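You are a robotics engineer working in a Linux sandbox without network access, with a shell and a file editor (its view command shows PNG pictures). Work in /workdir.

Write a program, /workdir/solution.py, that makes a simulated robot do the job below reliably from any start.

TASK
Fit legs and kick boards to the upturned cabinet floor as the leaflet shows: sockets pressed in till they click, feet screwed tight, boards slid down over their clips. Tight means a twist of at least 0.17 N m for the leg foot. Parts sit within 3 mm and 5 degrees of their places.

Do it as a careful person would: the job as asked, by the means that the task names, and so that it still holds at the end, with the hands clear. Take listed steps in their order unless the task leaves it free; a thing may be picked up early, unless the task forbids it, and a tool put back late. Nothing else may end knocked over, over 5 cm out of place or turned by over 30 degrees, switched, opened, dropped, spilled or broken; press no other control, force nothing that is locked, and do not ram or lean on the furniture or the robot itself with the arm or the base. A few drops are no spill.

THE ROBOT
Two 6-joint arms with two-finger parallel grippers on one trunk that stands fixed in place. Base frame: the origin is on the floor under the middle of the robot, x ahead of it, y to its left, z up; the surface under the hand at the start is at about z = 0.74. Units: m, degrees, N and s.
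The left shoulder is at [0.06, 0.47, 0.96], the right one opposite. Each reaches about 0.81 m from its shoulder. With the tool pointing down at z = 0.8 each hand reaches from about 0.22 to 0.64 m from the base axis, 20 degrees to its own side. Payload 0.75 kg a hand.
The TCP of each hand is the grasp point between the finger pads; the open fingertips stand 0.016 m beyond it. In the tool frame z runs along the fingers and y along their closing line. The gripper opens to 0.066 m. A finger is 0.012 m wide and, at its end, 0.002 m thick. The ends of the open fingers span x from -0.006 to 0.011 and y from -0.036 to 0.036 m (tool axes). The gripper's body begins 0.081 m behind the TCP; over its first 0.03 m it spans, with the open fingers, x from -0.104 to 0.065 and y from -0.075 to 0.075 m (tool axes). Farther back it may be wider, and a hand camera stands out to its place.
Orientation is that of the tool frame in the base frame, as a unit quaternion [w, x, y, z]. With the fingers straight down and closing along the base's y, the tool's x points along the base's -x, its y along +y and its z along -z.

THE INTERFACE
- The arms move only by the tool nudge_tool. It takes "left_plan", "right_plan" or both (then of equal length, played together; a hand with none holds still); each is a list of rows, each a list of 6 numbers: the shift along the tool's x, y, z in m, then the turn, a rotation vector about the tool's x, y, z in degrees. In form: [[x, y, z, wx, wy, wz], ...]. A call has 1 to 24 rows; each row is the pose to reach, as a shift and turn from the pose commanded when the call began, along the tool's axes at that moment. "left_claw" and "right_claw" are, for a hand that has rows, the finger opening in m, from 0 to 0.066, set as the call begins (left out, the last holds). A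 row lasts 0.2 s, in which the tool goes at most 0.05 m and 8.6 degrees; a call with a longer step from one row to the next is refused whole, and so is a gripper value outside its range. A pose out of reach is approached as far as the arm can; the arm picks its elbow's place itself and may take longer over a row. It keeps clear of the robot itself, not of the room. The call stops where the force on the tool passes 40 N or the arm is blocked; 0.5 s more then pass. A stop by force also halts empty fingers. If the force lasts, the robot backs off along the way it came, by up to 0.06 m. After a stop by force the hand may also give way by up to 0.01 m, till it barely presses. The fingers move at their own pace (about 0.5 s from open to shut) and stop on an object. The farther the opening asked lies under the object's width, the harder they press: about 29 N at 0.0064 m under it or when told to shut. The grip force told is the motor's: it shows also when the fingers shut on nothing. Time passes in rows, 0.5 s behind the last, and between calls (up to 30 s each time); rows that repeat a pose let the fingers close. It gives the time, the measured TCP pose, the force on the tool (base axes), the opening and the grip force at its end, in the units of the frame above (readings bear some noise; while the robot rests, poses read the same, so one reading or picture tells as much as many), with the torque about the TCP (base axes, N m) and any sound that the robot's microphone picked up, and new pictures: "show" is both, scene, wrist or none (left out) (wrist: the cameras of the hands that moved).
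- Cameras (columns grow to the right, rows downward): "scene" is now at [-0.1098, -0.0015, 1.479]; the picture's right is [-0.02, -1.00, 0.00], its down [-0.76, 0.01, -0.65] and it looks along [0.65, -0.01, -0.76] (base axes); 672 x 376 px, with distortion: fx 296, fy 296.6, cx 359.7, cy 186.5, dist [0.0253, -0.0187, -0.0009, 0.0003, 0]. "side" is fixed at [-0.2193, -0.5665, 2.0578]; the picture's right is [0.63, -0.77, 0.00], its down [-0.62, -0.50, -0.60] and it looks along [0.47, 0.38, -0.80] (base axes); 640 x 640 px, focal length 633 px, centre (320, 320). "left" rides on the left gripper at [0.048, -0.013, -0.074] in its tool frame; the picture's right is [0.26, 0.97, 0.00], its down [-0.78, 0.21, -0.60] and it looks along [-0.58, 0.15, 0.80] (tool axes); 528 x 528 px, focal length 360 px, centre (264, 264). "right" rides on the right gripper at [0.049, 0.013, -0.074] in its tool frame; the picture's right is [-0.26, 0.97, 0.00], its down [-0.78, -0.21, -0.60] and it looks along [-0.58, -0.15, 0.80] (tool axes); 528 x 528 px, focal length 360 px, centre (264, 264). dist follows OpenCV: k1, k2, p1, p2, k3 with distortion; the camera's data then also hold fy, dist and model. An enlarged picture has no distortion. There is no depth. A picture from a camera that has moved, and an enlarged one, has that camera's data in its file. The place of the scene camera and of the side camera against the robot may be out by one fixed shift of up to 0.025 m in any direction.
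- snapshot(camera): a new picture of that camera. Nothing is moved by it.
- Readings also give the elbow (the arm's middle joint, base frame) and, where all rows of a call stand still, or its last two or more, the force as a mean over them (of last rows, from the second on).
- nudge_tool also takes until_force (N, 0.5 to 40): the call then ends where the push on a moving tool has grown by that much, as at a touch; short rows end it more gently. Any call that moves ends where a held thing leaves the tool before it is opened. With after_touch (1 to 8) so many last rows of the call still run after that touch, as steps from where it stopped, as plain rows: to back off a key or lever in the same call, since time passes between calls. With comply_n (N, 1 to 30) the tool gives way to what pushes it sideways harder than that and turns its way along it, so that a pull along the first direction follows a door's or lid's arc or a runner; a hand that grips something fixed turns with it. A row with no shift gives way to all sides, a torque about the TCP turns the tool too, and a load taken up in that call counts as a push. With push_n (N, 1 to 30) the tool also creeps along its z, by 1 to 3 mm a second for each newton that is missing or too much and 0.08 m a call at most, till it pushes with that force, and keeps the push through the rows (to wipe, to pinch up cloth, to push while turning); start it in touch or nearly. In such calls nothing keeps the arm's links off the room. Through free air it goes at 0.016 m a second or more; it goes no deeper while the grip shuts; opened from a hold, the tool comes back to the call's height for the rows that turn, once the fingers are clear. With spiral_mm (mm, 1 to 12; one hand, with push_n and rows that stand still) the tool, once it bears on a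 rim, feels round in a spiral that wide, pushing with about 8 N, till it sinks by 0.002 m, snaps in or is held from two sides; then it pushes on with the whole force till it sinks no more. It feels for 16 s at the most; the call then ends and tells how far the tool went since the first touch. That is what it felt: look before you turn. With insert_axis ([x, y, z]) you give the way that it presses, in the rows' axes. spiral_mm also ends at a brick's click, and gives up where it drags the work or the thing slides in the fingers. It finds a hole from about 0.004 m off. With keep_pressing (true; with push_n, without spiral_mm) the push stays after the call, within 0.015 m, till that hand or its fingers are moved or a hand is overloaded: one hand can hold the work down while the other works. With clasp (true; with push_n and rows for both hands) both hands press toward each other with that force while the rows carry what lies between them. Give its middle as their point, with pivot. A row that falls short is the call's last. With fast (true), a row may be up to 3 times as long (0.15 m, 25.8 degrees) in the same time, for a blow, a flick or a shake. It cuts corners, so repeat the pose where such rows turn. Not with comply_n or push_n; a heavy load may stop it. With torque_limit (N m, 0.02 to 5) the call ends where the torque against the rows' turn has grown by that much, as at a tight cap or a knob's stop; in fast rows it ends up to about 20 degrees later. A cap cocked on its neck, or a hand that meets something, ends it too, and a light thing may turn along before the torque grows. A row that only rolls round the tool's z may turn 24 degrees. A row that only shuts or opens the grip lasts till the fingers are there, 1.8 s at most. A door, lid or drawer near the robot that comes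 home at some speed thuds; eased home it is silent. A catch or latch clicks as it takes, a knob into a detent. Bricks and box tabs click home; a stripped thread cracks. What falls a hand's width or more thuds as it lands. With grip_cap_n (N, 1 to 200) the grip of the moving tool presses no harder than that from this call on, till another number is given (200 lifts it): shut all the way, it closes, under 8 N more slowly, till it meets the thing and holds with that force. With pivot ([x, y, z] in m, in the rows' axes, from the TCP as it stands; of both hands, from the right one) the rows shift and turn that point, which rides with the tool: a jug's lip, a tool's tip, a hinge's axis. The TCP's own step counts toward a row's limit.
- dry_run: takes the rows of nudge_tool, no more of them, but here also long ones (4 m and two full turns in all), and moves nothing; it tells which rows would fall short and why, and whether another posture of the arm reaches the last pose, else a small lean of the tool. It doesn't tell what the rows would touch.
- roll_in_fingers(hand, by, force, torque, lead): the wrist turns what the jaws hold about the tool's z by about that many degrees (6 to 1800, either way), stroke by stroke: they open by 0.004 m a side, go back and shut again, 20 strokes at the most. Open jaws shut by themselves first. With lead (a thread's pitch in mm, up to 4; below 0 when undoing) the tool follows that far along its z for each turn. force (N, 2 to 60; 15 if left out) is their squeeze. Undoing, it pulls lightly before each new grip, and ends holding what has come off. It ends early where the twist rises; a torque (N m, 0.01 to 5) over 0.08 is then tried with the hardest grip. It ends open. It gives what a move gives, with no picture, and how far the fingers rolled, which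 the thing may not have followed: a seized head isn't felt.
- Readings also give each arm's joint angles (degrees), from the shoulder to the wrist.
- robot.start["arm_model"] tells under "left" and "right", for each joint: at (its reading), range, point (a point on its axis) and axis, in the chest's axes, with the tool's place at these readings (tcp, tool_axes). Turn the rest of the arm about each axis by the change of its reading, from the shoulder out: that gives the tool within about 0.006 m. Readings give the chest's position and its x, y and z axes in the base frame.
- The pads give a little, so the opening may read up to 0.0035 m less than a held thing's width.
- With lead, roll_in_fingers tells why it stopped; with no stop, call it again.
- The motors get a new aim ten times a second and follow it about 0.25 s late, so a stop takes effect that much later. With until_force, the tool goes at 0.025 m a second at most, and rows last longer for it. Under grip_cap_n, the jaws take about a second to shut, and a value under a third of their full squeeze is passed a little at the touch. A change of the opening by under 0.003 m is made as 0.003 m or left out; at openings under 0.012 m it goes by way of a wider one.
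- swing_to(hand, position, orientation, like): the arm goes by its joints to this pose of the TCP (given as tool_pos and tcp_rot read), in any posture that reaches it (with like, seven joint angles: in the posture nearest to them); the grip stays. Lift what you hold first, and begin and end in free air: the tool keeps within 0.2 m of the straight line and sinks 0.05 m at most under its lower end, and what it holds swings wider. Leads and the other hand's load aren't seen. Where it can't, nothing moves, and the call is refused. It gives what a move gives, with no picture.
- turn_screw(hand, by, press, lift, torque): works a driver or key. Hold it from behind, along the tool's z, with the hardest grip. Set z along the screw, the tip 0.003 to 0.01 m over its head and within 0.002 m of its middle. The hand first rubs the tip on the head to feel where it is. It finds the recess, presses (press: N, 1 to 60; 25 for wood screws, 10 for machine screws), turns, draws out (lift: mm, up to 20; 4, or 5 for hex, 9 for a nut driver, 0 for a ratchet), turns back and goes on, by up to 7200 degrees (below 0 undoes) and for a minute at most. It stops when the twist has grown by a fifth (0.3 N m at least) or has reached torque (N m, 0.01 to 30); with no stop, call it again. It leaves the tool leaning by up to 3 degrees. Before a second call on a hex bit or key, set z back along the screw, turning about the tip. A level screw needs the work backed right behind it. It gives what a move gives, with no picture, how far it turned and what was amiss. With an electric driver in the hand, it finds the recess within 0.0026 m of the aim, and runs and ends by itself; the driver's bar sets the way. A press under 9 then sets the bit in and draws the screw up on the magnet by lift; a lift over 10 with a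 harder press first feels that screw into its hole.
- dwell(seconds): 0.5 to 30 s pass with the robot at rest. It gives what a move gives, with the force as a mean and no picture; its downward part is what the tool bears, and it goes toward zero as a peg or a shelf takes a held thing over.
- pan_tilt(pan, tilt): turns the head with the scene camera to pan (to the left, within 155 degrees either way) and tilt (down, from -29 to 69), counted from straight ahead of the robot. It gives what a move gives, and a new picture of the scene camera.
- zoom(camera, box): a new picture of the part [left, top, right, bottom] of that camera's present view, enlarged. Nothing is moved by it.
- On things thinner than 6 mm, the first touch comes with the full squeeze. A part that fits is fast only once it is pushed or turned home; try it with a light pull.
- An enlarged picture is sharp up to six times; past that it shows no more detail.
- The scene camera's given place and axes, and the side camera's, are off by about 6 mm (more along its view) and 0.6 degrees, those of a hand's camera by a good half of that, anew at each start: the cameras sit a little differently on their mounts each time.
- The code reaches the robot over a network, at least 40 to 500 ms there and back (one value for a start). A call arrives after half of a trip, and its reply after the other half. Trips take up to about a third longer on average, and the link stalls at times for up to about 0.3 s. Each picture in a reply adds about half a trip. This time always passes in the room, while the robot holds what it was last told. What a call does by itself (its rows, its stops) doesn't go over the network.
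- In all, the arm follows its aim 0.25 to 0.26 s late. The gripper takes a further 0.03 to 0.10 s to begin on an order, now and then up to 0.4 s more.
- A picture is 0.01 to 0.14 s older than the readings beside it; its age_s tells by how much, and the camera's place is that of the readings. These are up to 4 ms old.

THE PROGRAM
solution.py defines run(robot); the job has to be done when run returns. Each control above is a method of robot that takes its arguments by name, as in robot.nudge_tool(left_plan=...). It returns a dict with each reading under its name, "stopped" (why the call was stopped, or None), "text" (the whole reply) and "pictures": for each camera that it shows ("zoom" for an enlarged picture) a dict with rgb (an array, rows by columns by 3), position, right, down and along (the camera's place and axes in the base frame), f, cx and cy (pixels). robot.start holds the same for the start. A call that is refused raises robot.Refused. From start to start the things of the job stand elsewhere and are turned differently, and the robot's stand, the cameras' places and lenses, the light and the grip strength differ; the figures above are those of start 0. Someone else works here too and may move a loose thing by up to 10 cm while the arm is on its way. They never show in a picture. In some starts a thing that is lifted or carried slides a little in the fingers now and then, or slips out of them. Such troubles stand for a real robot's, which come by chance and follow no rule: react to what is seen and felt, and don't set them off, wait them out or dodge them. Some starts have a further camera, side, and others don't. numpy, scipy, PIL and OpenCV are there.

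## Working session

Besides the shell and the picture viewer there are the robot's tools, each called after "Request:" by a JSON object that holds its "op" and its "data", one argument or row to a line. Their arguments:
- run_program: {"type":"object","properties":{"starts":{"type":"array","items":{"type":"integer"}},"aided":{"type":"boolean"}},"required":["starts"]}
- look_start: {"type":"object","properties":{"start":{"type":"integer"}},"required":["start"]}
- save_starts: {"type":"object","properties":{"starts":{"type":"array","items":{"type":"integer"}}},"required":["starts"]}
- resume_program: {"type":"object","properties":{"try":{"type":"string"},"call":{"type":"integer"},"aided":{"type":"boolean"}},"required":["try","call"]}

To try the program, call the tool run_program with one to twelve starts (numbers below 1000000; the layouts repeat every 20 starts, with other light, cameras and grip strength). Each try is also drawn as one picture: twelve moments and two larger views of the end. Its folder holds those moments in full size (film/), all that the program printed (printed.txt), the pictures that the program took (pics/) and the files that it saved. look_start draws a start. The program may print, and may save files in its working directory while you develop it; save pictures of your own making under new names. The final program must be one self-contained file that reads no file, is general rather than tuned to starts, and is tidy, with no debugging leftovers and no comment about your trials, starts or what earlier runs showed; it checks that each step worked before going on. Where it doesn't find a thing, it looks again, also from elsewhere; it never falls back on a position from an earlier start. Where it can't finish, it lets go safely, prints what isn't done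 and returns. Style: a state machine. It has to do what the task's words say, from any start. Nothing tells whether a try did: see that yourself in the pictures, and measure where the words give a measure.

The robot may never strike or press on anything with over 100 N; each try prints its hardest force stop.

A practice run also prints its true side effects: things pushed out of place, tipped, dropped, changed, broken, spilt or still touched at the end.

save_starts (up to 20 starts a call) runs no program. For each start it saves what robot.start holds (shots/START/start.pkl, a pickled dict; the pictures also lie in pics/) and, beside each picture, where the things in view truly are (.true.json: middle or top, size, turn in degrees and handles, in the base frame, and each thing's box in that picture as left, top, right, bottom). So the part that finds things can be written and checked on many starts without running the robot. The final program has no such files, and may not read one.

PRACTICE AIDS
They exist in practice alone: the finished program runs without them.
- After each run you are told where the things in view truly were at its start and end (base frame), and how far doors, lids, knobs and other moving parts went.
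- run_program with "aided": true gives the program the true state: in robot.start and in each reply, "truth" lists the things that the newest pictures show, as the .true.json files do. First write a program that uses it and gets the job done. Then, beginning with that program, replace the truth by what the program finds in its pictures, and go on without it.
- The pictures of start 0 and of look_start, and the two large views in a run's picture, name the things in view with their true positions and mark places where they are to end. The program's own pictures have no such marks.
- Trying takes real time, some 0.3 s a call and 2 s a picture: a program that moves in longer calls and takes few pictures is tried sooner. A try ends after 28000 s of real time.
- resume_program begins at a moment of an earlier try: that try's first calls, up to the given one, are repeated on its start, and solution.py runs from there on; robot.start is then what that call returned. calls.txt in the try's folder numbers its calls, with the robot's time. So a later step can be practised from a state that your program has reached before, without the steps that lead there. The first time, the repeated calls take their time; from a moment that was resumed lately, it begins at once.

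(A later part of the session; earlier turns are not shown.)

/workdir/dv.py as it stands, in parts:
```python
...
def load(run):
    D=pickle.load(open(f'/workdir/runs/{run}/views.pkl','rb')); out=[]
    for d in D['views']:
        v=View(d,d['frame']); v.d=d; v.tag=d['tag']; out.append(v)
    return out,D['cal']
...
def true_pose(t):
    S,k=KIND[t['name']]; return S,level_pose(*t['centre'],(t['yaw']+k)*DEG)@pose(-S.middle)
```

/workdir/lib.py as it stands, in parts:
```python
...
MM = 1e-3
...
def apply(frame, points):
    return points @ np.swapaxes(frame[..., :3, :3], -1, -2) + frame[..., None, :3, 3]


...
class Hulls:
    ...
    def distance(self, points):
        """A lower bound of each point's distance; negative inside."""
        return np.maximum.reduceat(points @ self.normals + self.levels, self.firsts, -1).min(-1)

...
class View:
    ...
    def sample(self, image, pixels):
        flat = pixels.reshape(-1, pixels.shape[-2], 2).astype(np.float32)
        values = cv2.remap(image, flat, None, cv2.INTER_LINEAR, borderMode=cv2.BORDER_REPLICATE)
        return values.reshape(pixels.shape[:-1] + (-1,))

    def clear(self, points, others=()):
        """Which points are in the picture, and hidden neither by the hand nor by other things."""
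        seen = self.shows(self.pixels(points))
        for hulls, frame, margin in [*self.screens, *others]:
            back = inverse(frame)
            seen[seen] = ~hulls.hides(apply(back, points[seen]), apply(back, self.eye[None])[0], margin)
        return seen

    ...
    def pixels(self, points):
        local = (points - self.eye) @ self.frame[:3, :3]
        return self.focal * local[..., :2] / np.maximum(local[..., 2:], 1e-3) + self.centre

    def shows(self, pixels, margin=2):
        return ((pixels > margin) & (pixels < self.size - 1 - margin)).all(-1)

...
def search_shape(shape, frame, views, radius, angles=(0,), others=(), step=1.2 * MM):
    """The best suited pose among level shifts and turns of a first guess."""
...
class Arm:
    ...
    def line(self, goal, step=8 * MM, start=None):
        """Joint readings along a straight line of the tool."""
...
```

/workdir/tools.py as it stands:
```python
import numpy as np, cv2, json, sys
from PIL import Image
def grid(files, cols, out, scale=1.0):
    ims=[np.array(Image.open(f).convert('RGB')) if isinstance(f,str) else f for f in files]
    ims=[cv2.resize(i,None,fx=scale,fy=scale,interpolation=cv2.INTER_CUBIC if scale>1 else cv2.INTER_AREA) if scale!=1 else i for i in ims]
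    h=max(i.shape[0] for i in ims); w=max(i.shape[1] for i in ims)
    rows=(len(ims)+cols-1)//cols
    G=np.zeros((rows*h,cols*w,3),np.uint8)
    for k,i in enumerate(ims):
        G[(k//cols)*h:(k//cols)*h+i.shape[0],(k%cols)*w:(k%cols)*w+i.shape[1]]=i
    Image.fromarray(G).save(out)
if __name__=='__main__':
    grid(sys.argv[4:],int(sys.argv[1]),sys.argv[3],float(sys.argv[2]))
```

Request:
{"op": "run_program", "data": {
  "starts": [10,11,12,13,14,15,16,17,18,19]
}}

```text
start 10: the program ran to its end; ended at 108 s after 81 calls; force stops 0; side effects: none; picture: runs/017_start10/film.png
truly, at the start (base frame, m): leg post middle [0.727, 0.314, 0.78], turned 128.0 degrees; leg post middle [0.696, 0.24, 0.78], turned 51.0 degrees; leg post middle [0.417, 0.21, 0.78], turned -129.0 degrees; leg post middle [0.62, 0.318, 0.78], turned 27.0 degrees; kick board clip middle [0.557, 0.402, 0.747], turned -7.0 degrees; kick board clip middle [0.529, 0.517, 0.747], turned 135.0 degrees; kick board clip middle [0.53, 0.251, 0.747], turned -176.0 degrees; kick board clip middle [0.456, 0.413, 0.747], turned -73.0 degrees; long kick board middle [0.376, -0.414, 0.785], turned -70.0 degrees; short kick board middle [0.694, -0.401, 0.785], turned -12.0 degrees; corner trim middle [0.587, -0.321, 0.785], turned 51.0 degrees; leg socket middle [0.42, 0.328, 0.76], turned 143.0 degrees; leg socket middle [0.334, 0.457, 0.76], turned 33.0 degrees; leg socket middle [0.619, 0.517, 0.76], turned -123.0 degrees; leg socket middle [0.303, 0.358, 0.76], turned 112.0 degrees; leg foot middle [0.376, -0.2, 0.767], turned -98.0 degrees
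truly, at the end (base frame, m): leg post middle [0.727, 0.314, 0.78], turned 128.0 degrees; leg post middle [0.696, 0.24, 0.78], turned 51.0 degrees; leg post middle [0.417, 0.21, 0.78], turned -129.0 degrees; leg post middle [0.62, 0.318, 0.78], turned 27.0 degrees; kick board clip middle [0.557, 0.402, 0.747], turned -7.0 degrees; kick board clip middle [0.529, 0.517, 0.747], turned 135.0 degrees; kick board clip middle [0.53, 0.251, 0.747], turned -176.0 degrees; kick board clip middle [0.456, 0.413, 0.747], turned -73.0 degrees; long kick board middle [0.376, -0.414, 0.785], turned -70.0 degrees; short kick board middle [0.694, -0.401, 0.785], turned -12.0 degrees; corner trim middle [0.587, -0.321, 0.785], turned 51.0 degrees; leg socket middle [0.42, 0.328, 0.76], turned 143.0 degrees; leg socket middle [0.334, 0.457, 0.76], turned 33.0 degrees; leg socket middle [0.619, 0.517, 0.76], turned -123.0 degrees; leg socket middle [0.303, 0.358, 0.76], turned 112.0 degrees; leg foot middle [0.376, -0.2, 0.767], turned -98.0 degrees

start 11: the program ran to its end; ended at 106 s after 81 calls; force stops 0; side effects: none; picture: runs/017_start11/film.png
truly, at the start (base frame, m): leg post middle [0.745, 0.331, 0.78], turned -125.0 degrees; leg post middle [0.649, 0.199, 0.78], turned -72.0 degrees; leg post middle [0.556, 0.172, 0.78], turned 106.0 degrees; leg post middle [0.641, 0.388, 0.78], turned 133.0 degrees; kick board clip middle [0.388, 0.447, 0.747], turned -5.0 degrees; kick board clip middle [0.521, 0.257, 0.747], turned 110.0 degrees; kick board clip middle [0.457, 0.397, 0.747], turned 86.0 degrees; kick board clip middle [0.442, 0.206, 0.747], turned -79.0 degrees; long kick board middle [0.45, -0.451, 0.793], turned -3.0 degrees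; short kick board middle [0.431, -0.627, 0.785], turned -15.0 degrees; corner trim middle [0.585, -0.564, 0.785], turned 157.0 degrees; leg socket middle [0.472, 0.12, 0.76], turned -164.0 degrees; leg socket middle [0.336, 0.292, 0.76], turned -65.0 degrees; leg socket middle [0.665, 0.277, 0.76], turned -51.0 degrees; leg socket middle [0.374, 0.126, 0.76], turned -69.0 degrees; leg foot middle [0.285, -0.379, 0.759], turned -82.0 degrees
truly, at the end (base frame, m): leg post middle [0.745, 0.331, 0.78], turned -125.0 degrees; leg post middle [0.649, 0.199, 0.78], turned -72.0 degrees; leg post middle [0.556, 0.172, 0.78], turned 106.0 degrees; leg post middle [0.641, 0.388, 0.78], turned 133.0 degrees; kick board clip middle [0.388, 0.447, 0.747], turned -5.0 degrees; kick board clip middle [0.521, 0.257, 0.747], turned 110.0 degrees; kick board clip middle [0.457, 0.397, 0.747], turned 86.0 degrees; kick board clip middle [0.442, 0.206, 0.747], turned -79.0 degrees; long kick board middle [0.45, -0.451, 0.793], turned -3.0 degrees; short kick board middle [0.431, -0.627, 0.785], turned -15.0 degrees; corner trim middle [0.585, -0.564, 0.785], turned 157.0 degrees; leg socket middle [0.472, 0.12, 0.76], turned -164.0 degrees; leg socket middle [0.336, 0.292, 0.76], turned -65.0 degrees; leg socket middle [0.665, 0.277, 0.76], turned -51.0 degrees; leg socket middle [0.374, 0.126, 0.76], turned -69.0 degrees; leg foot middle [0.285, -0.379, 0.759], turned -82.0 degrees

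start 12: the program ran to its end; ended at 107 s after 81 calls; force stops 0; side effects: none; picture: runs/017_start12/film.png
truly, at the start (base frame, m): leg post middle [0.589, 0.363, 0.78], turned 38.0 degrees; leg post middle [0.579, 0.155, 0.78], turned -135.0 degrees; leg post middle [0.576, 0.305, 0.78], turned -129.0 degrees; leg post middle [0.663, 0.223, 0.78], turned -64.0 degrees; kick board clip middle [0.32, 0.344, 0.747], turned -88.0 degrees; kick board clip middle [0.416, 0.224, 0.747], turned -9.0 degrees; kick board clip middle [0.409, 0.384, 0.747], turned 146.0 degrees; kick board clip middle [0.489, 0.185, 0.747], turned 178.0 degrees; long kick board middle [0.465, -0.53, 0.785], turned 5.0 degrees; short kick board middle [0.531, -0.61, 0.785], turned -16.0 degrees; corner trim middle [0.666, -0.221, 0.785], turned 108.0 degrees; leg socket middle [0.31, 0.116, 0.76], turned -83.0 degrees; leg socket middle [0.299, 0.222, 0.76], turned -58.0 degrees; leg socket middle [0.455, 0.1, 0.76], turned -68.0 degrees; leg socket middle [0.493, 0.367, 0.76], turned 82.0 degrees; leg foot middle [0.278, -0.212, 0.759], turned -7.0 degrees
truly, at the end (base frame, m): leg post middle [0.589, 0.363, 0.78], turned 38.0 degrees; leg post middle [0.579, 0.155, 0.78], turned -135.0 degrees; leg post middle [0.576, 0.305, 0.78], turned -129.0 degrees; leg post middle [0.663, 0.223, 0.78], turned -64.0 degrees; kick board clip middle [0.32, 0.344, 0.747], turned -88.0 degrees; kick board clip middle [0.416, 0.224, 0.747], turned -9.0 degrees; kick board clip middle [0.409, 0.384, 0.747], turned 146.0 degrees; kick board clip middle [0.489, 0.185, 0.747], turned 178.0 degrees; long kick board middle [0.465, -0.53, 0.785], turned 5.0 degrees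; short kick board middle [0.531, -0.61, 0.785], turned -16.0 degrees; corner trim middle [0.666, -0.221, 0.785], turned 108.0 degrees; leg socket middle [0.31, 0.116, 0.76], turned -83.0 degrees; leg socket middle [0.299, 0.222, 0.76], turned -58.0 degrees; leg socket middle [0.455, 0.1, 0.76], turned -68.0 degrees; leg socket middle [0.493, 0.367, 0.76], turned 82.0 degrees; leg foot middle [0.278, -0.212, 0.759], turned -7.0 degrees

start 13: the program ran to its end; ended at 123 s after 80 calls; force stops 0; side effects: none; picture: runs/017_start13/film.png
truly, at the start (base frame, m): leg post middle [0.457, 0.337, 0.78], turned 43.0 degrees; leg post middle [0.314, 0.282, 0.78], turned 179.0 degrees; leg post middle [0.651, 0.141, 0.78], turned -41.0 degrees; leg post middle [0.698, 0.439, 0.78], turned -107.0 degrees; kick board clip middle [0.308, 0.376, 0.747], turned -133.0 degrees; kick board clip middle [0.57, 0.478, 0.747], turned 80.0 degrees; kick board clip middle [0.578, 0.289, 0.747], turned 151.0 degrees; kick board clip middle [0.678, 0.335, 0.747], turned 147.0 degrees; long kick board middle [0.412, -0.371, 0.793], turned -5.0 degrees; short kick board middle [0.422, -0.546, 0.785], turned -153.0 degrees; corner trim middle [0.698, -0.476, 0.785], turned 156.0 degrees; leg socket middle [0.347, 0.157, 0.76], turned 88.0 degrees; leg socket middle [0.547, 0.174, 0.76], turned 65.0 degrees; leg socket middle [0.449, 0.149, 0.76], turned -22.0 degrees; leg socket middle [0.471, 0.262, 0.76], turned 0.0 degrees; leg foot middle [0.29, -0.3, 0.76], turned -102.0 degrees
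truly, at the end (base frame, m): leg post middle [0.457, 0.337, 0.78], turned 43.0 degrees; leg post middle [0.314, 0.282, 0.78], turned 179.0 degrees; leg post middle [0.651, 0.141, 0.78], turned -41.0 degrees; leg post middle [0.698, 0.439, 0.78], turned -107.0 degrees; kick board clip middle [0.308, 0.376, 0.747], turned -133.0 degrees; kick board clip middle [0.57, 0.478, 0.747], turned 80.0 degrees; kick board clip middle [0.578, 0.289, 0.747], turned 151.0 degrees; kick board clip middle [0.678, 0.335, 0.747], turned 147.0 degrees; long kick board middle [0.412, -0.371, 0.793], turned -5.0 degrees; short kick board middle [0.422, -0.546, 0.785], turned -153.0 degrees; corner trim middle [0.698, -0.476, 0.785], turned 156.0 degrees; leg socket middle [0.347, 0.157, 0.76], turned 88.0 degrees; leg socket middle [0.547, 0.174, 0.76], turned 65.0 degrees; leg socket middle [0.449, 0.149, 0.76], turned -22.0 degrees; leg socket middle [0.471, 0.262, 0.76], turned 0.0 degrees; leg foot middle [0.29, -0.3, 0.76], turned -102.0 degrees

start 14: the program ran to its end; ended at 113 s after 80 calls; force stops 0; side effects: none; picture: runs/017_start14/film.png
truly, at the start (base frame, m): leg post middle [0.437, 0.127, 0.78], turned 124.0 degrees; leg post middle [0.294, 0.33, 0.78], turned -162.0 degrees; leg post middle [0.48, 0.305, 0.78], turned -1.0 degrees; leg post middle [0.57, 0.296, 0.78], turned -43.0 degrees; kick board clip middle [0.512, 0.223, 0.747], turned 159.0 degrees; kick board clip middle [0.404, 0.266, 0.747], turned -39.0 degrees; kick board clip middle [0.421, 0.385, 0.747], turned -140.0 degrees; kick board clip middle [0.635, 0.112, 0.747], turned 105.0 degrees; long kick board middle [0.41, -0.463, 0.793], turned -2.0 degrees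; short kick board middle [0.344, -0.628, 0.751], turned -40.0 degrees; corner trim middle [0.571, -0.518, 0.785], turned 175.0 degrees; leg socket middle [0.512, 0.126, 0.76], turned -93.0 degrees; leg socket middle [0.66, 0.19, 0.76], turned 168.0 degrees; leg socket middle [0.301, 0.19, 0.76], turned -165.0 degrees; leg socket middle [0.625, 0.421, 0.76], turned 116.0 degrees; leg foot middle [0.268, -0.358, 0.757], turned 40.0 degrees
truly, at the end (base frame, m): leg post middle [0.437, 0.127, 0.78], turned 124.0 degrees; leg post middle [0.294, 0.33, 0.78], turned -162.0 degrees; leg post middle [0.48, 0.305, 0.78], turned -1.0 degrees; leg post middle [0.57, 0.296, 0.78], turned -43.0 degrees; kick board clip middle [0.512, 0.223, 0.747], turned 159.0 degrees; kick board clip middle [0.404, 0.266, 0.747], turned -39.0 degrees; kick board clip middle [0.421, 0.385, 0.747], turned -140.0 degrees; kick board clip middle [0.635, 0.112, 0.747], turned 105.0 degrees; long kick board middle [0.41, -0.463, 0.793], turned -2.0 degrees; short kick board middle [0.344, -0.628, 0.751], turned -40.0 degrees; corner trim middle [0.571, -0.518, 0.785], turned 175.0 degrees; leg socket middle [0.512, 0.126, 0.76], turned -93.0 degrees; leg socket middle [0.66, 0.19, 0.76], turned 168.0 degrees; leg socket middle [0.301, 0.19, 0.76], turned -165.0 degrees; leg socket middle [0.625, 0.421, 0.76], turned 116.0 degrees; leg foot middle [0.268, -0.358, 0.757], turned 40.0 degrees

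start 15: the program ran to its end; ended at 116 s after 81 calls; force stops 0; side effects: none; picture: runs/017_start15/film.png
truly, at the start (base frame, m): leg post middle [0.521, 0.289, 0.78], turned -37.0 degrees; leg post middle [0.584, 0.243, 0.78], turned -119.0 degrees; leg post middle [0.656, -0.097, 0.78], turned -100.0 degrees; leg post middle [0.593, 0.303, 0.78], turned 2.0 degrees; kick board clip middle [0.506, 0.212, 0.747], turned 147.0 degrees; kick board clip middle [0.65, 0.112, 0.747], turned 111.0 degrees; kick board clip middle [0.367, 0.224, 0.747], turned 91.0 degrees; kick board clip middle [0.456, 0.105, 0.747], turned 173.0 degrees; long kick board middle [0.275, -0.308, 0.785], turned -89.0 degrees; short kick board middle [0.545, -0.558, 0.785], turned -98.0 degrees; corner trim middle [0.66, -0.562, 0.785], turned -43.0 degrees; leg socket middle [0.279, 0.059, 0.76], turned -4.0 degrees; leg socket middle [0.38, 0.111, 0.76], turned 87.0 degrees; leg socket middle [0.333, 0.414, 0.76], turned -41.0 degrees; leg socket middle [0.504, 0.367, 0.76], turned 92.0 degrees; leg foot middle [0.653, -0.376, 0.759], turned 148.0 degrees
truly, at the end (base frame, m): leg post middle [0.521, 0.289, 0.78], turned -37.0 degrees; leg post middle [0.584, 0.243, 0.78], turned -119.0 degrees; leg post middle [0.656, -0.097, 0.78], turned -100.0 degrees; leg post middle [0.593, 0.303, 0.78], turned 2.0 degrees; kick board clip middle [0.506, 0.212, 0.747], turned 147.0 degrees; kick board clip middle [0.65, 0.112, 0.747], turned 111.0 degrees; kick board clip middle [0.367, 0.224, 0.747], turned 91.0 degrees; kick board clip middle [0.456, 0.105, 0.747], turned 173.0 degrees; long kick board middle [0.275, -0.308, 0.785], turned -89.0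 degrees; short kick board middle [0.545, -0.558, 0.785], turned -98.0 degrees; corner trim middle [0.66, -0.562, 0.785], turned -43.0 degrees; leg socket middle [0.279, 0.059, 0.76], turned -4.0 degrees; leg socket middle [0.38, 0.111, 0.76], turned 87.0 degrees; leg socket middle [0.333, 0.414, 0.76], turned -41.0 degrees; leg socket middle [0.504, 0.367, 0.76], turned 92.0 degrees; leg foot middle [0.653, -0.376, 0.759], turned 148.0 degrees

start 16: the program ran to its end; ended at 128 s after 80 calls; force stops 0; side effects: none; picture: runs/017_start16/film.png
truly, at the start (base frame, m): leg post middle [0.647, 0.107, 0.78], turned 73.0 degrees; leg post middle [0.315, 0.392, 0.78], turned 113.0 degrees; leg post middle [0.55, 0.589, 0.78], turned 152.0 degrees; leg post middle [0.638, 0.315, 0.78], turned -144.0 degrees; kick board clip middle [0.347, 0.31, 0.747], turned 89.0 degrees; kick board clip middle [0.298, 0.576, 0.747], turned -33.0 degrees; kick board clip middle [0.462, 0.534, 0.747], turned -83.0 degrees; kick board clip middle [0.656, 0.411, 0.747], turned 50.0 degrees; long kick board middle [0.418, -0.223, 0.793], turned -6.0 degrees; short kick board middle [0.41, -0.299, 0.793], turned -6.0 degrees; corner trim middle [0.466, -0.421, 0.785], turned 169.0 degrees; leg socket middle [0.515, 0.394, 0.76], turned -1.0 degrees; leg socket middle [0.311, 0.481, 0.76], turned -180.0 degrees; leg socket middle [0.427, 0.327, 0.76], turned 92.0 degrees; leg socket middle [0.429, 0.434, 0.76], turned -162.0 degrees; leg foot middle [0.394, -0.416, 0.759], turned 61.0 degrees
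truly, at the end (base frame, m): leg post middle [0.647, 0.107, 0.78], turned 73.0 degrees; leg post middle [0.315, 0.392, 0.78], turned 113.0 degrees; leg post middle [0.55, 0.589, 0.78], turned 152.0 degrees; leg post middle [0.638, 0.315, 0.78], turned -144.0 degrees; kick board clip middle [0.347, 0.31, 0.747], turned 89.0 degrees; kick board clip middle [0.298, 0.576, 0.747], turned -33.0 degrees; kick board clip middle [0.462, 0.534, 0.747], turned -83.0 degrees; kick board clip middle [0.656, 0.411, 0.747], turned 50.0 degrees; long kick board middle [0.418, -0.223, 0.793], turned -6.0 degrees; short kick board middle [0.41, -0.299, 0.793], turned -6.0 degrees; corner trim middle [0.466, -0.421, 0.785], turned 169.0 degrees; leg socket middle [0.515, 0.394, 0.76], turned -1.0 degrees; leg socket middle [0.311, 0.481, 0.76], turned -180.0 degrees; leg socket middle [0.427, 0.327, 0.76], turned 92.0 degrees; leg socket middle [0.429, 0.434, 0.76], turned -162.0 degrees; leg foot middle [0.394, -0.416, 0.759], turned 61.0 degrees

start 17: the program ran to its end; ended at 131 s after 81 calls; force stops 0; side effects: none; picture: runs/017_start17/film.png
truly, at the start (base frame, m): leg post middle [0.638, -0.096, 0.78], turned -69.0 degrees; leg post middle [0.489, 0.111, 0.78], turned -160.0 degrees; leg post middle [0.542, 0.168, 0.78], turned 49.0 degrees; leg post middle [0.561, 0.256, 0.78], turned 144.0 degrees; kick board clip middle [0.292, 0.32, 0.747], turned -93.0 degrees; kick board clip middle [0.304, 0.162, 0.747], turned 80.0 degrees; kick board clip middle [0.414, 0.114, 0.747], turned -97.0 degrees; kick board clip middle [0.609, 0.172, 0.747], turned -167.0 degrees; long kick board middle [0.417, -0.429, 0.793], turned -6.0 degrees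; short kick board middle [0.409, -0.505, 0.793], turned -6.0 degrees; corner trim middle [0.598, -0.512, 0.785], turned 32.0 degrees; leg socket middle [0.346, 0.238, 0.76], turned -112.0 degrees; leg socket middle [0.339, 0.418, 0.76], turned 37.0 degrees; leg socket middle [0.765, 0.252, 0.76], turned -20.0 degrees; leg socket middle [0.678, 0.316, 0.76], turned 13.0 degrees; leg foot middle [0.668, -0.18, 0.759], turned 122.0 degrees
truly, at the end (base frame, m): leg post middle [0.638, -0.096, 0.78], turned -69.0 degrees; leg post middle [0.489, 0.111, 0.78], turned -160.0 degrees; leg post middle [0.542, 0.168, 0.78], turned 49.0 degrees; leg post middle [0.561, 0.256, 0.78], turned 144.0 degrees; kick board clip middle [0.292, 0.32, 0.747], turned -93.0 degrees; kick board clip middle [0.304, 0.162, 0.747], turned 80.0 degrees; kick board clip middle [0.414, 0.114, 0.747], turned -97.0 degrees; kick board clip middle [0.609, 0.172, 0.747], turned -167.0 degrees; long kick board middle [0.417, -0.429, 0.793], turned -6.0 degrees; short kick board middle [0.409, -0.505, 0.793], turned -6.0 degrees; corner trim middle [0.598, -0.512, 0.785], turned 32.0 degrees; leg socket middle [0.346, 0.238, 0.76], turned -112.0 degrees; leg socket middle [0.339, 0.418, 0.76], turned 37.0 degrees; leg socket middle [0.765, 0.252, 0.76], turned -20.0 degrees; leg socket middle [0.678, 0.316, 0.76], turned 13.0 degrees; leg foot middle [0.668, -0.18, 0.759], turned 122.0 degrees

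start 18: the program ran to its end; ended at 117 s after 80 calls; force stops 0; side effects: none; picture: runs/017_start18/film.png
truly, at the start (base frame, m): leg post middle [0.749, 0.367, 0.78], turned 4.0 degrees; leg post middle [0.692, 0.223, 0.78], turned -75.0 degrees; leg post middle [0.584, 0.488, 0.78], turned 98.0 degrees; leg post middle [0.625, 0.545, 0.78], turned 76.0 degrees; kick board clip middle [0.451, 0.411, 0.747], turned 178.0 degrees; kick board clip middle [0.672, 0.341, 0.747], turned 63.0 degrees; kick board clip middle [0.335, 0.417, 0.747], turned 157.0 degrees; kick board clip middle [0.522, 0.418, 0.747], turned 16.0 degrees; long kick board middle [0.554, -0.488, 0.785], turned -139.0 degrees; short kick board middle [0.436, -0.331, 0.793], turned -18.0 degrees; corner trim middle [0.808, -0.339, 0.785], turned -120.0 degrees; leg socket middle [0.368, 0.303, 0.76], turned 118.0 degrees; leg socket middle [0.561, 0.276, 0.76], turned 32.0 degrees; leg socket middle [0.457, 0.297, 0.76], turned -111.0 degrees; leg socket middle [0.721, 0.49, 0.76], turned -49.0 degrees; leg foot middle [0.346, -0.235, 0.759], turned 94.0 degrees
truly, at the end (base frame, m): leg post middle [0.749, 0.367, 0.78], turned 4.0 degrees; leg post middle [0.692, 0.223, 0.78], turned -75.0 degrees; leg post middle [0.584, 0.488, 0.78], turned 98.0 degrees; leg post middle [0.625, 0.545, 0.78], turned 76.0 degrees; kick board clip middle [0.451, 0.411, 0.747], turned 178.0 degrees; kick board clip middle [0.672, 0.341, 0.747], turned 63.0 degrees; kick board clip middle [0.335, 0.417, 0.747], turned 157.0 degrees; kick board clip middle [0.522, 0.418, 0.747], turned 16.0 degrees; long kick board middle [0.554, -0.488, 0.785], turned -139.0 degrees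; short kick board middle [0.436, -0.331, 0.793], turned -18.0 degrees; corner trim middle [0.808, -0.339, 0.785], turned -120.0 degrees; leg socket middle [0.368, 0.303, 0.76], turned 118.0 degrees; leg socket middle [0.561, 0.276, 0.76], turned 32.0 degrees; leg socket middle [0.457, 0.297, 0.76], turned -111.0 degrees; leg socket middle [0.721, 0.49, 0.76], turned -49.0 degrees; leg foot middle [0.346, -0.235, 0.759], turned 94.0 degrees

start 19: the program ran to its end; ended at 119 s after 81 calls; force stops 0; side effects: none; picture: runs/017_start19/film.png
truly, at the start (base frame, m): leg post middle [0.292, -0.09, 0.78], turned -166.0 degrees; leg post middle [0.719, 0.213, 0.78], turned 35.0 degrees; leg post middle [0.537, 0.148, 0.78], turned 82.0 degrees; leg post middle [0.451, 0.335, 0.78], turned 2.0 degrees; kick board clip middle [0.334, 0.419, 0.747], turned -101.0 degrees; kick board clip middle [0.656, 0.404, 0.747], turned -162.0 degrees; kick board clip middle [0.613, 0.131, 0.747], turned -164.0 degrees; kick board clip middle [0.599, 0.22, 0.747], turned -111.0 degrees; long kick board middle [0.4, -0.409, 0.793], turned -1.0 degrees; short kick board middle [0.398, -0.485, 0.793], turned -1.0 degrees; corner trim middle [0.672, -0.26, 0.785], turned 118.0 degrees; leg socket middle [0.339, 0.096, 0.76], turned 98.0 degrees; leg socket middle [0.366, 0.211, 0.76], turned 11.0 degrees; leg socket middle [0.417, 0.109, 0.76], turned -80.0 degrees; leg socket middle [0.492, 0.234, 0.76], turned -109.0 degrees; leg foot middle [0.66, -0.354, 0.759], turned 141.0 degrees
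truly, at the end (base frame, m): leg post middle [0.292, -0.09, 0.78], turned -166.0 degrees; leg post middle [0.719, 0.213, 0.78], turned 35.0 degrees; leg post middle [0.537, 0.148, 0.78], turned 82.0 degrees; leg post middle [0.451, 0.335, 0.78], turned 2.0 degrees; kick board clip middle [0.334, 0.419, 0.747], turned -101.0 degrees; kick board clip middle [0.656, 0.404, 0.747], turned -162.0 degrees; kick board clip middle [0.613, 0.131, 0.747], turned -164.0 degrees; kick board clip middle [0.599, 0.22, 0.747], turned -111.0 degrees; long kick board middle [0.4, -0.409, 0.793], turned -1.0 degrees; short kick board middle [0.398, -0.485, 0.793], turned -1.0 degrees; corner trim middle [0.672, -0.26, 0.785], turned 118.0 degrees; leg socket middle [0.339, 0.096, 0.76], turned 98.0 degrees; leg socket middle [0.366, 0.211, 0.76], turned 11.0 degrees; leg socket middle [0.417, 0.109, 0.76], turned -80.0 degrees; leg socket middle [0.492, 0.234, 0.76], turned -109.0 degrees; leg foot middle [0.66, -0.354, 0.759], turned 141.0 degrees
```

```bash
cd /workdir; cat runs/017*/o.txt | cut -c1-100
cat > tmp/t.py <<'E'
import sys; sys.path.insert(0,'/workdir')
from dv import *
import glob
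def L(s): return load(glob.glob(f'/workdir/runs/01[67]_start{s}')[0].split('/')[-1])
ims=[]
for s in range(20):
    V,c=L(s); v=[v for v in V if v.tag=='leaf'][0]; ims.append(v.rgb)
print(ims[0].shape, [ (v.tag,v.rgb.shape,round(v.focal)) for v in V])
grid([i[:, i.shape[1]//6:-i.shape[1]//6] for i in ims],5,'/workdir/tmp/a.png',400/(ims[0].shape[1]*2/3))
E
python3 tmp/t.py
```

```text
[58] floor [480.68   2.67 758.  ] 0.20198995341817133 misfit 0.11429818744588902 [12, 12] [array([-0
[58] floor [479.72 -96.61 758.  ] 0.12343002081625196 misfit 0.13978667410638634 [12, 12] [array([-0
[58] floor [ 480.54 -103.41  758.  ] -0.269234127141006 misfit 0.14300886219173206 [12, 12] [array([
[57] floor [478.91 -48.2  758.  ] 0.2708392933392527 misfit 0.1739961743495653 [12, 12] [array([-0.8
[57] floor [ 479.51 -102.95  758.  ] -0.32874155869200195 misfit 0.13132734298737866 [12, 12] [array
[58] floor [473.19 -96.6  758.  ] 0.08999487008446447 misfit 0.1860500738201179 [12, 12] [array([-0.
[57] floor [476.62 104.26 758.  ] 0.5209383802879153 misfit 0.16140251623383148 [12, 12] [array([ 0.
[58] floor [474.13 -98.92 758.  ] -0.1054818628854803 misfit 0.16603783113463555 [12, 12] [array([-0
[57] floor [524.32  44.02 758.  ] -0.6852656204042638 misfit 0.15236672661642192 [12, 12] [array([-0
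[58] floor [ 482.25 -102.06  758.  ] -0.06164214657029457 misfit 0.16844538358025257 [12, 12] [array
(378, 672, 3) [('tile', (378, 672, 3), 979), ('tile', (378, 672, 3), 976), ('tile', (378, 672, 3), 976), ('tile', (378, 672, 3), 979), ('tile', (378, 672, 3), 1220), ('tile', (378, 672, 3), 1214), ('tile', (378, 672, 3), 1207), ('tile', (378, 672, 3), 1216), ('leaf', (378, 672, 3), 1405), ('over', (528, 528, 3), 360), ('over', (528, 528, 3), 360), ('over', (528, 528, 3), 360), ('over', (528, 528, 3), 360), ('over', (528, 528, 3), 360), ('over', (528, 528, 3), 360)]
```

View /workdir/tmp/a.png

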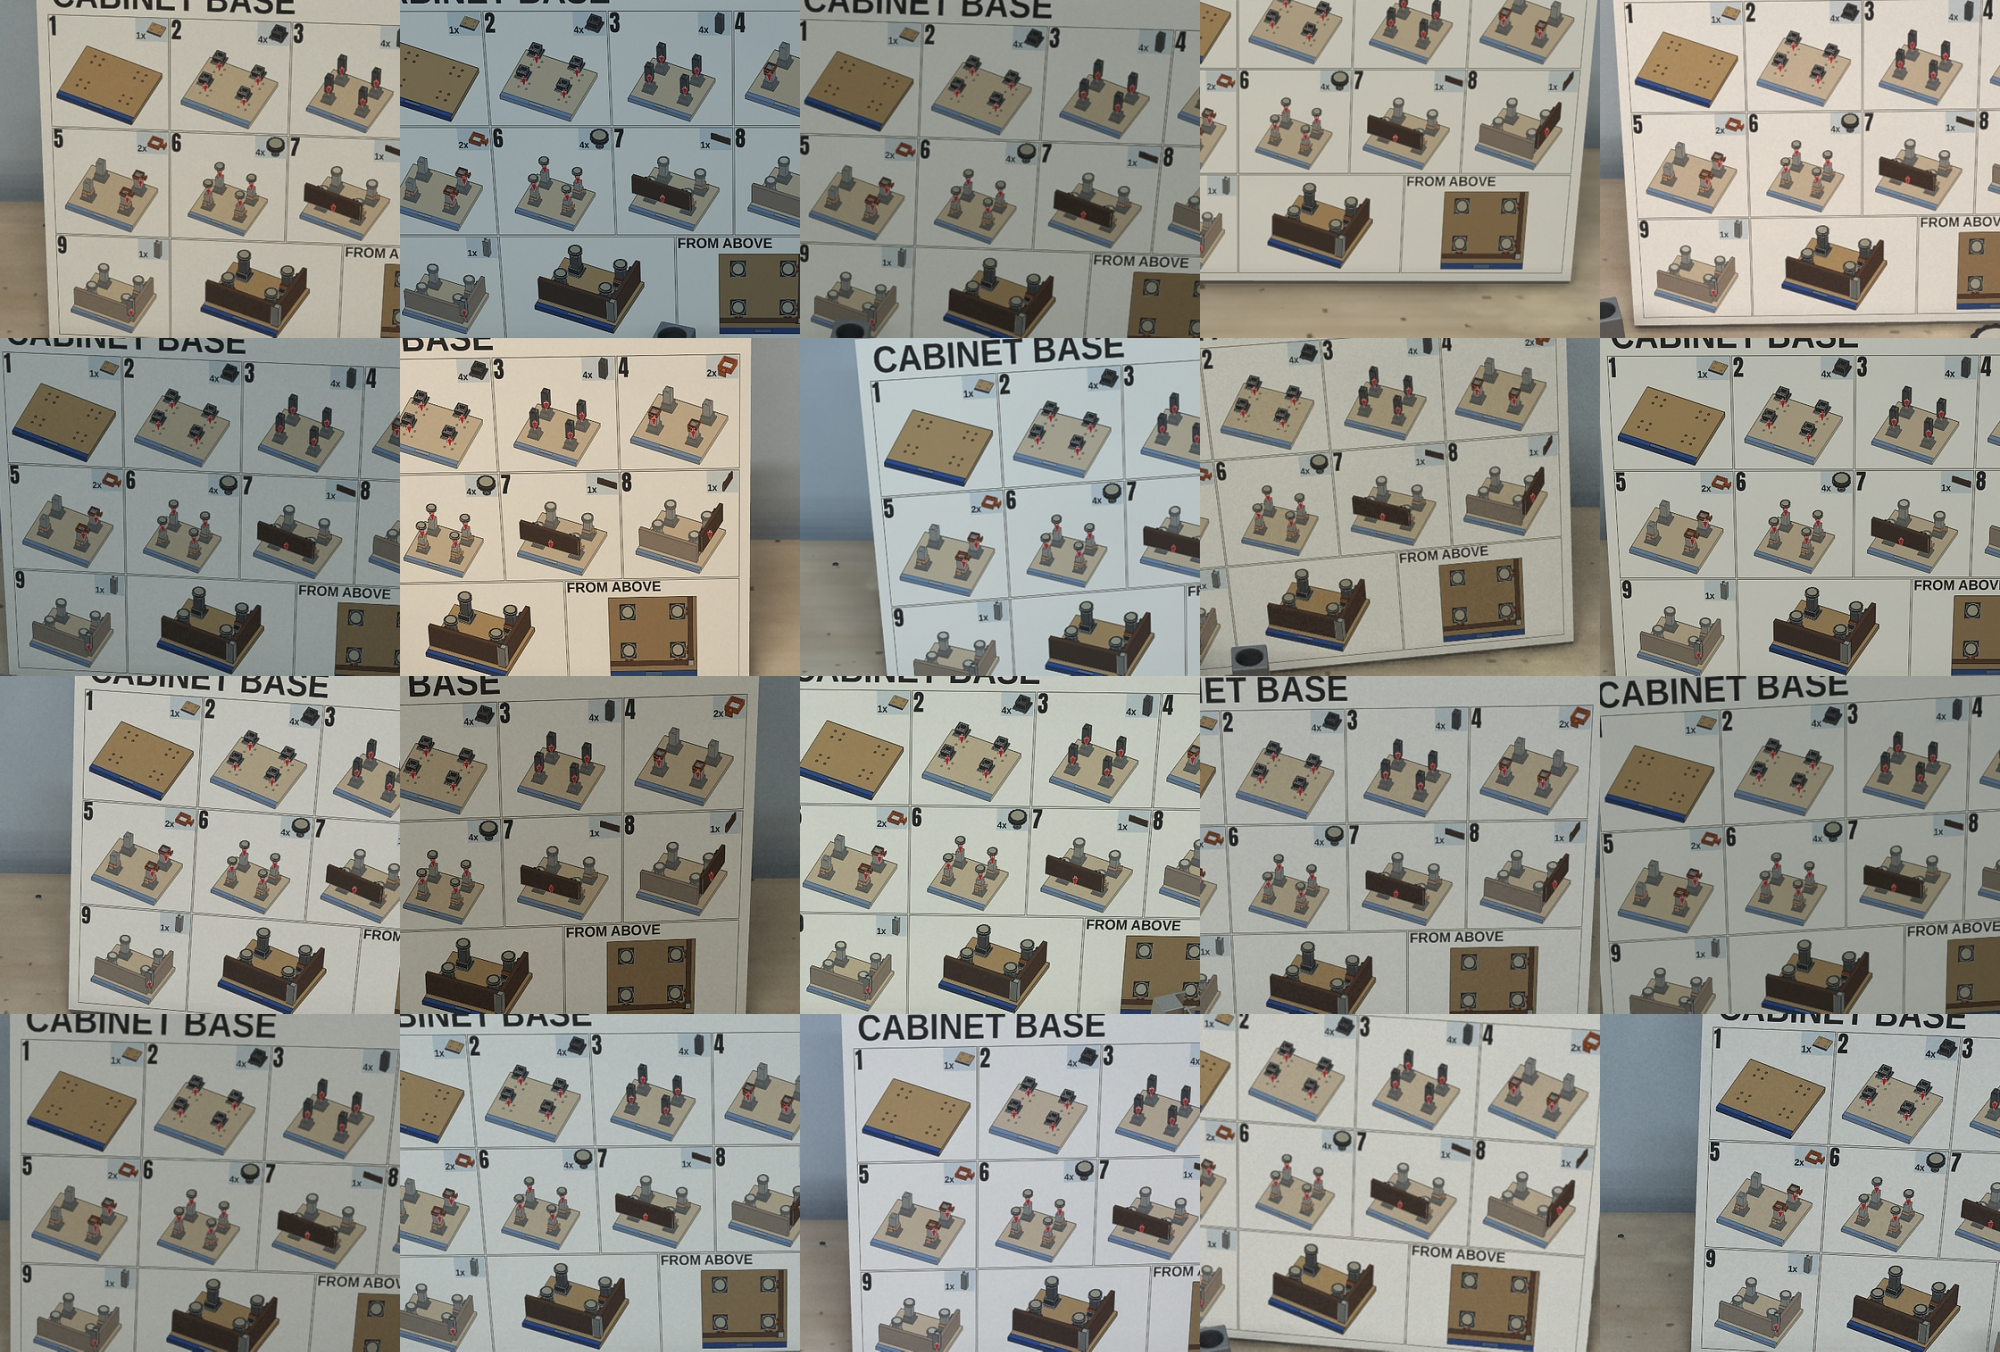

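```bash
cd /workdir; cat >> dv.py <<'E'
import glob, json
def L(s): return load(glob.glob(f'/workdir/runs/01[67]_start{s}')[0].split('/')[-1])
def truth(s):
    th={}
    for f in glob.glob(f'/workdir/shots/{s}/pics/*.true.json'):
        for t in json.load(open(f))['things']: th[(t['name'],tuple(t['centre']))]=t
    return list(th.values())
E
cat > tmp/t.py <<'E'
import sys; sys.path.insert(0,'/workdir')
from dv import *
ims=[]
for s in (14,16):
    V,c=L(s); ims+=[V[k].rgb for k in(6,7,2,3)]
grid(ims,2,'/workdir/tmp/a.png',1)
V,c=L(14); grid([v.rgb for v in V if v.tag=='over'],3,'/workdir/tmp/b.png',.9)
E
python3 tmp/t.py
```

```text
(no output)
```

View /workdir/tmp/a.png

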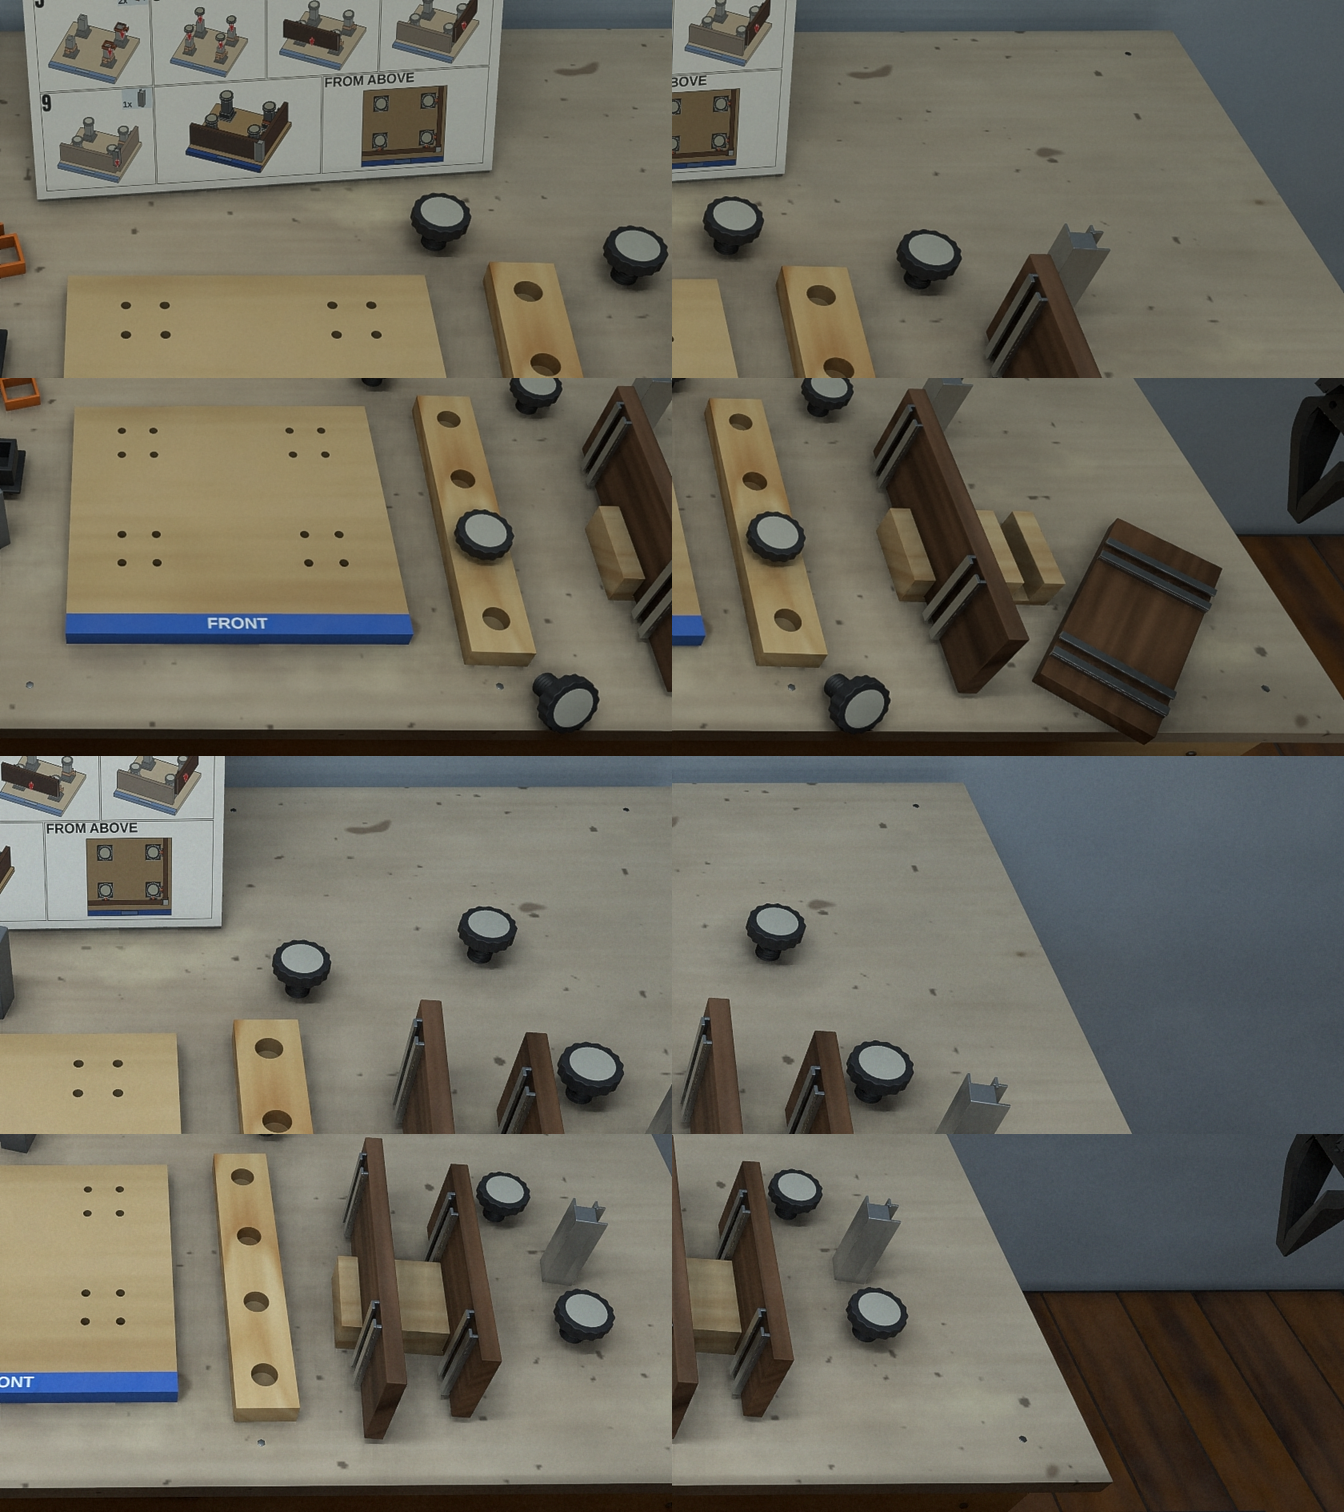

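View /workdir/tmp/b.png

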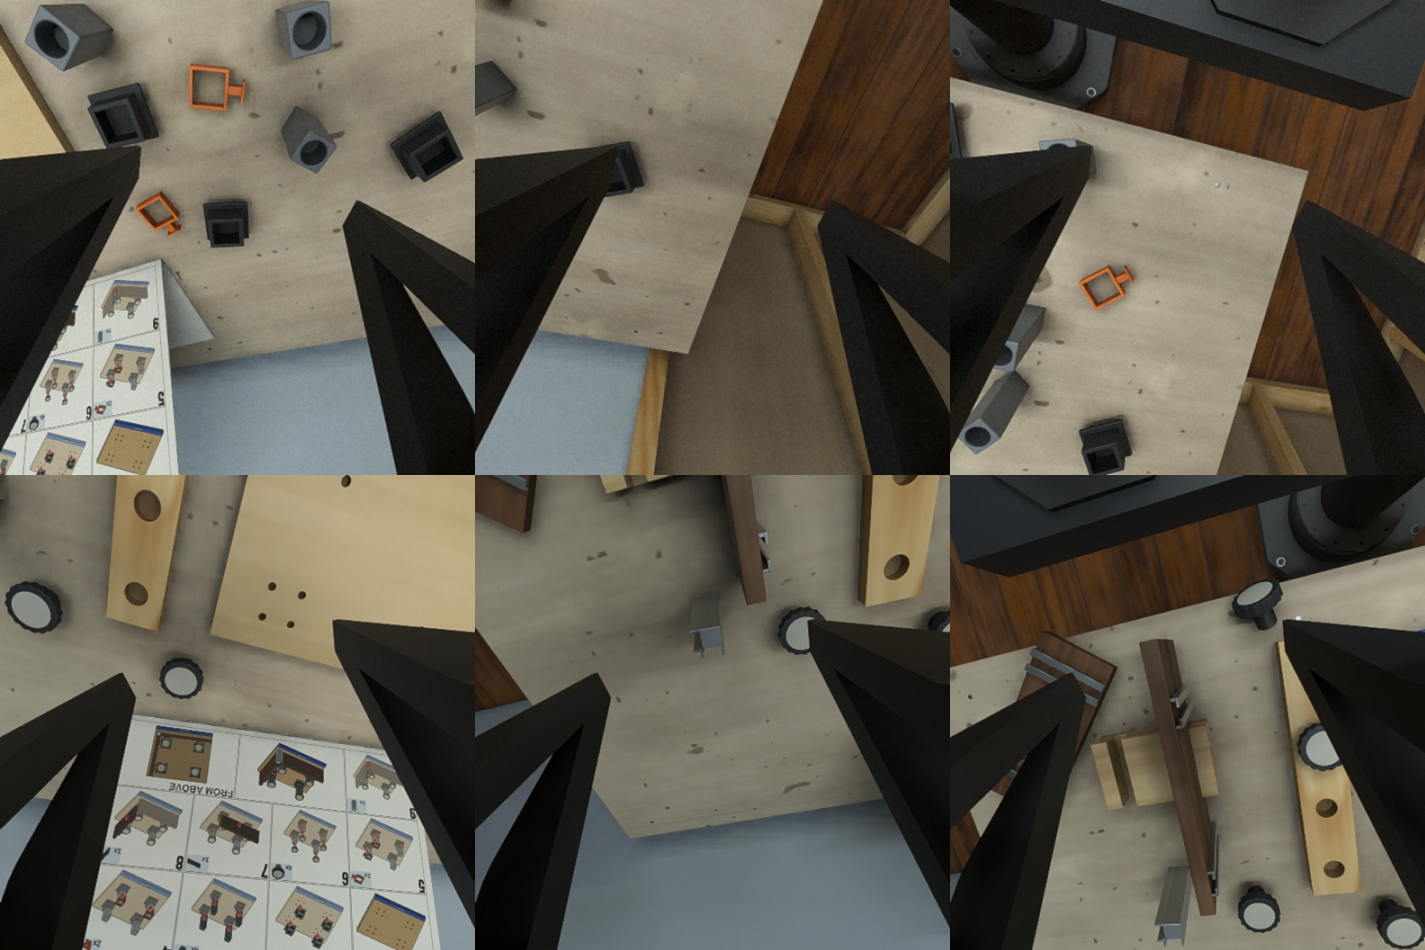

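```bash
cd /workdir; cat > col.py <<'E'
from dv import *
def vol(S,n=400,seed=0):
    r=np.random.default_rng(seed); p=r.uniform(S.low,S.high,(n*20,3)); return p[S.distance(p)<-1.0*MM][:n]
acc={}
for s in range(20):
    V,c=L(s); th=[true_pose(t)+(t['name'],) for t in truth(s) if t['tilt']<5]
    for v in V:
        if v.tag!='tile': continue
        g=np.array([[x,y,.74] for x in np.arange(.27,.7,.01) for y in np.arange(-.5,.5,.01)])+[c['floor'][0,3]-.48,c['floor'][1,3],0]
        g=g[(abs(g[:,1]-c['floor'][1,3]+.03)>.2)]; p=v.pixels(g); p=p[v.shows(p)]
        if len(p)<100: continue
        col=v.sample(v.shades,p); T=np.median(col,0); acc.setdefault('table',[]).append(col-T); acc.setdefault('T',[]).append(T[None])
        fl=v.pixels(apply(c['floor'],np.random.uniform((-.12,-.14,0),(.1,.14,0),(200,3)))); fl=fl[v.shows(fl)]
        if len(fl): acc.setdefault('floor',[]).append(v.sample(v.shades,fl)-T)
        for S,f,n in th:
            if not v.shows(v.pixels(apply(f,S.corners)),15).all(): continue
            f,sc=search_shape(S,f,[v],.009)
            if sc<.25: continue
            w=apply(f,vol(S)); w=w[v.clear(w,[(a,b,3*MM) for a,b,_ in th if np.linalg.norm(b[:3,3]-f[:3,3])>.02])]
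            if len(w): acc.setdefault(n,[]).append(v.sample(v.shades,v.pixels(w))-T)
import pickle; pickle.dump(acc,open('tmp/col.pkl','wb'))
for n,a in acc.items():
    a=np.concatenate(a); b=a.mean(1); w=a[:,0]-a[:,2]; g=a[:,1]-(a[:,0]+a[:,2])/2
    P=[2,10,50,90,98]; print(f'{n:18}','b',np.percentile(b,P),'w',np.percentile(w,P),'g',np.percentile(g,P))
E
python3 col.py
```

```text
table              b [-1.28 -0.86  0.    0.13  0.26] w [-0.27 -0.09 -0.01  0.25  0.56] g [-0.05 -0.03 -0.    0.01  0.04]
T                  b [4.6  4.71 4.93 5.08 5.14] w [0.06 0.11 0.2  0.28 0.33] g [0.01 0.03 0.04 0.06 0.07]
leg post           b [-1.22 -0.79 -0.63 -0.47 -0.23] w [-0.33 -0.29 -0.19 -0.15 -0.11] g [-0.04 -0.03 -0.02 -0.01 -0.  ]
kick board clip    b [-1.13 -1.01 -0.71 -0.31 -0.23] w [0.67 0.86 1.05 1.26 1.37] g [-0.06 -0.03  0.02  0.07  0.11]
leg socket         b [-1.9  -1.77 -1.24 -0.87 -0.75] w [-0.32 -0.28 -0.23 -0.13 -0.09] g [-0.06 -0.05 -0.03 -0.01  0.  ]
floor              b [-0.02  0.05  0.13  0.28  0.45] w [0.11 0.14 0.17 0.21 0.25] g [0.02 0.03 0.04 0.05 0.06]
leg foot           b [-1.25 -1.06  0.1   0.37  0.59] w [-0.37 -0.3  -0.2  -0.16 -0.14] g [-0.06 -0.05 -0.02 -0.    0.03]
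short kick board   b [-1.41 -1.1  -0.84 -0.48 -0.16] w [-0.12 -0.03  0.28  0.38  0.41] g [-0.07 -0.05 -0.03 -0.01  0.02]
corner trim        b [-0.63 -0.44 -0.29 -0.18 -0.09] w [-0.32 -0.13 -0.06 -0.02  0.05] g [-0.04 -0.03 -0.01 -0.    0.  ]
long kick board    b [-1.32 -1.15 -0.94 -0.54 -0.41] w [-0.07  0.17  0.26  0.35  0.38] g [-0.06 -0.05 -0.03 -0.01  0.  ]
```

```bash
cd /workdir; cat > tmp/t.py <<'E'
import sys; sys.path.insert(0,'/workdir')
from dv import *
def ortho(V,z,x0,x1,y0,y1,res=1.0):
    X,Y=np.meshgrid(np.arange(x1,x0,-res*MM),np.arange(y1,y0,-res*MM),indexing='ij'); P=np.dstack([X,Y,X*0+z]); out=np.zeros(X.shape+(3,),np.uint8)
    for v in V:
        if v.tag in('tile',):
            p=v.pixels(P); m=v.shows(p); out[m]=v.sample(v.rgb,p)[m]
    return out
ims=[]
for s in range(20):
    V,c=L(s); fx,fy=c['floor'][:2,3]; I=ortho(V,.74,fx-.3,fx+.5,fy-.8,fy+.8,3.4)
    for k in np.arange(-.8,.8,.1): cv2.line(I,(int((.8-k)/.0034),0),(int((.8-k)/.0034),6),(255,0,0))
    for k in np.arange(-.3,.5,.1): cv2.line(I,(0,int((.5-k)/.0034)),(6,int((.5-k)/.0034)),(255,0,0))
    cv2.putText(I,str(s),(10,20),0,.7,(255,255,0),2); ims.append(I)
grid(ims,4,'/workdir/tmp/a.png',1)
E
python3 tmp/t.py
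```

```text
(no output)
```

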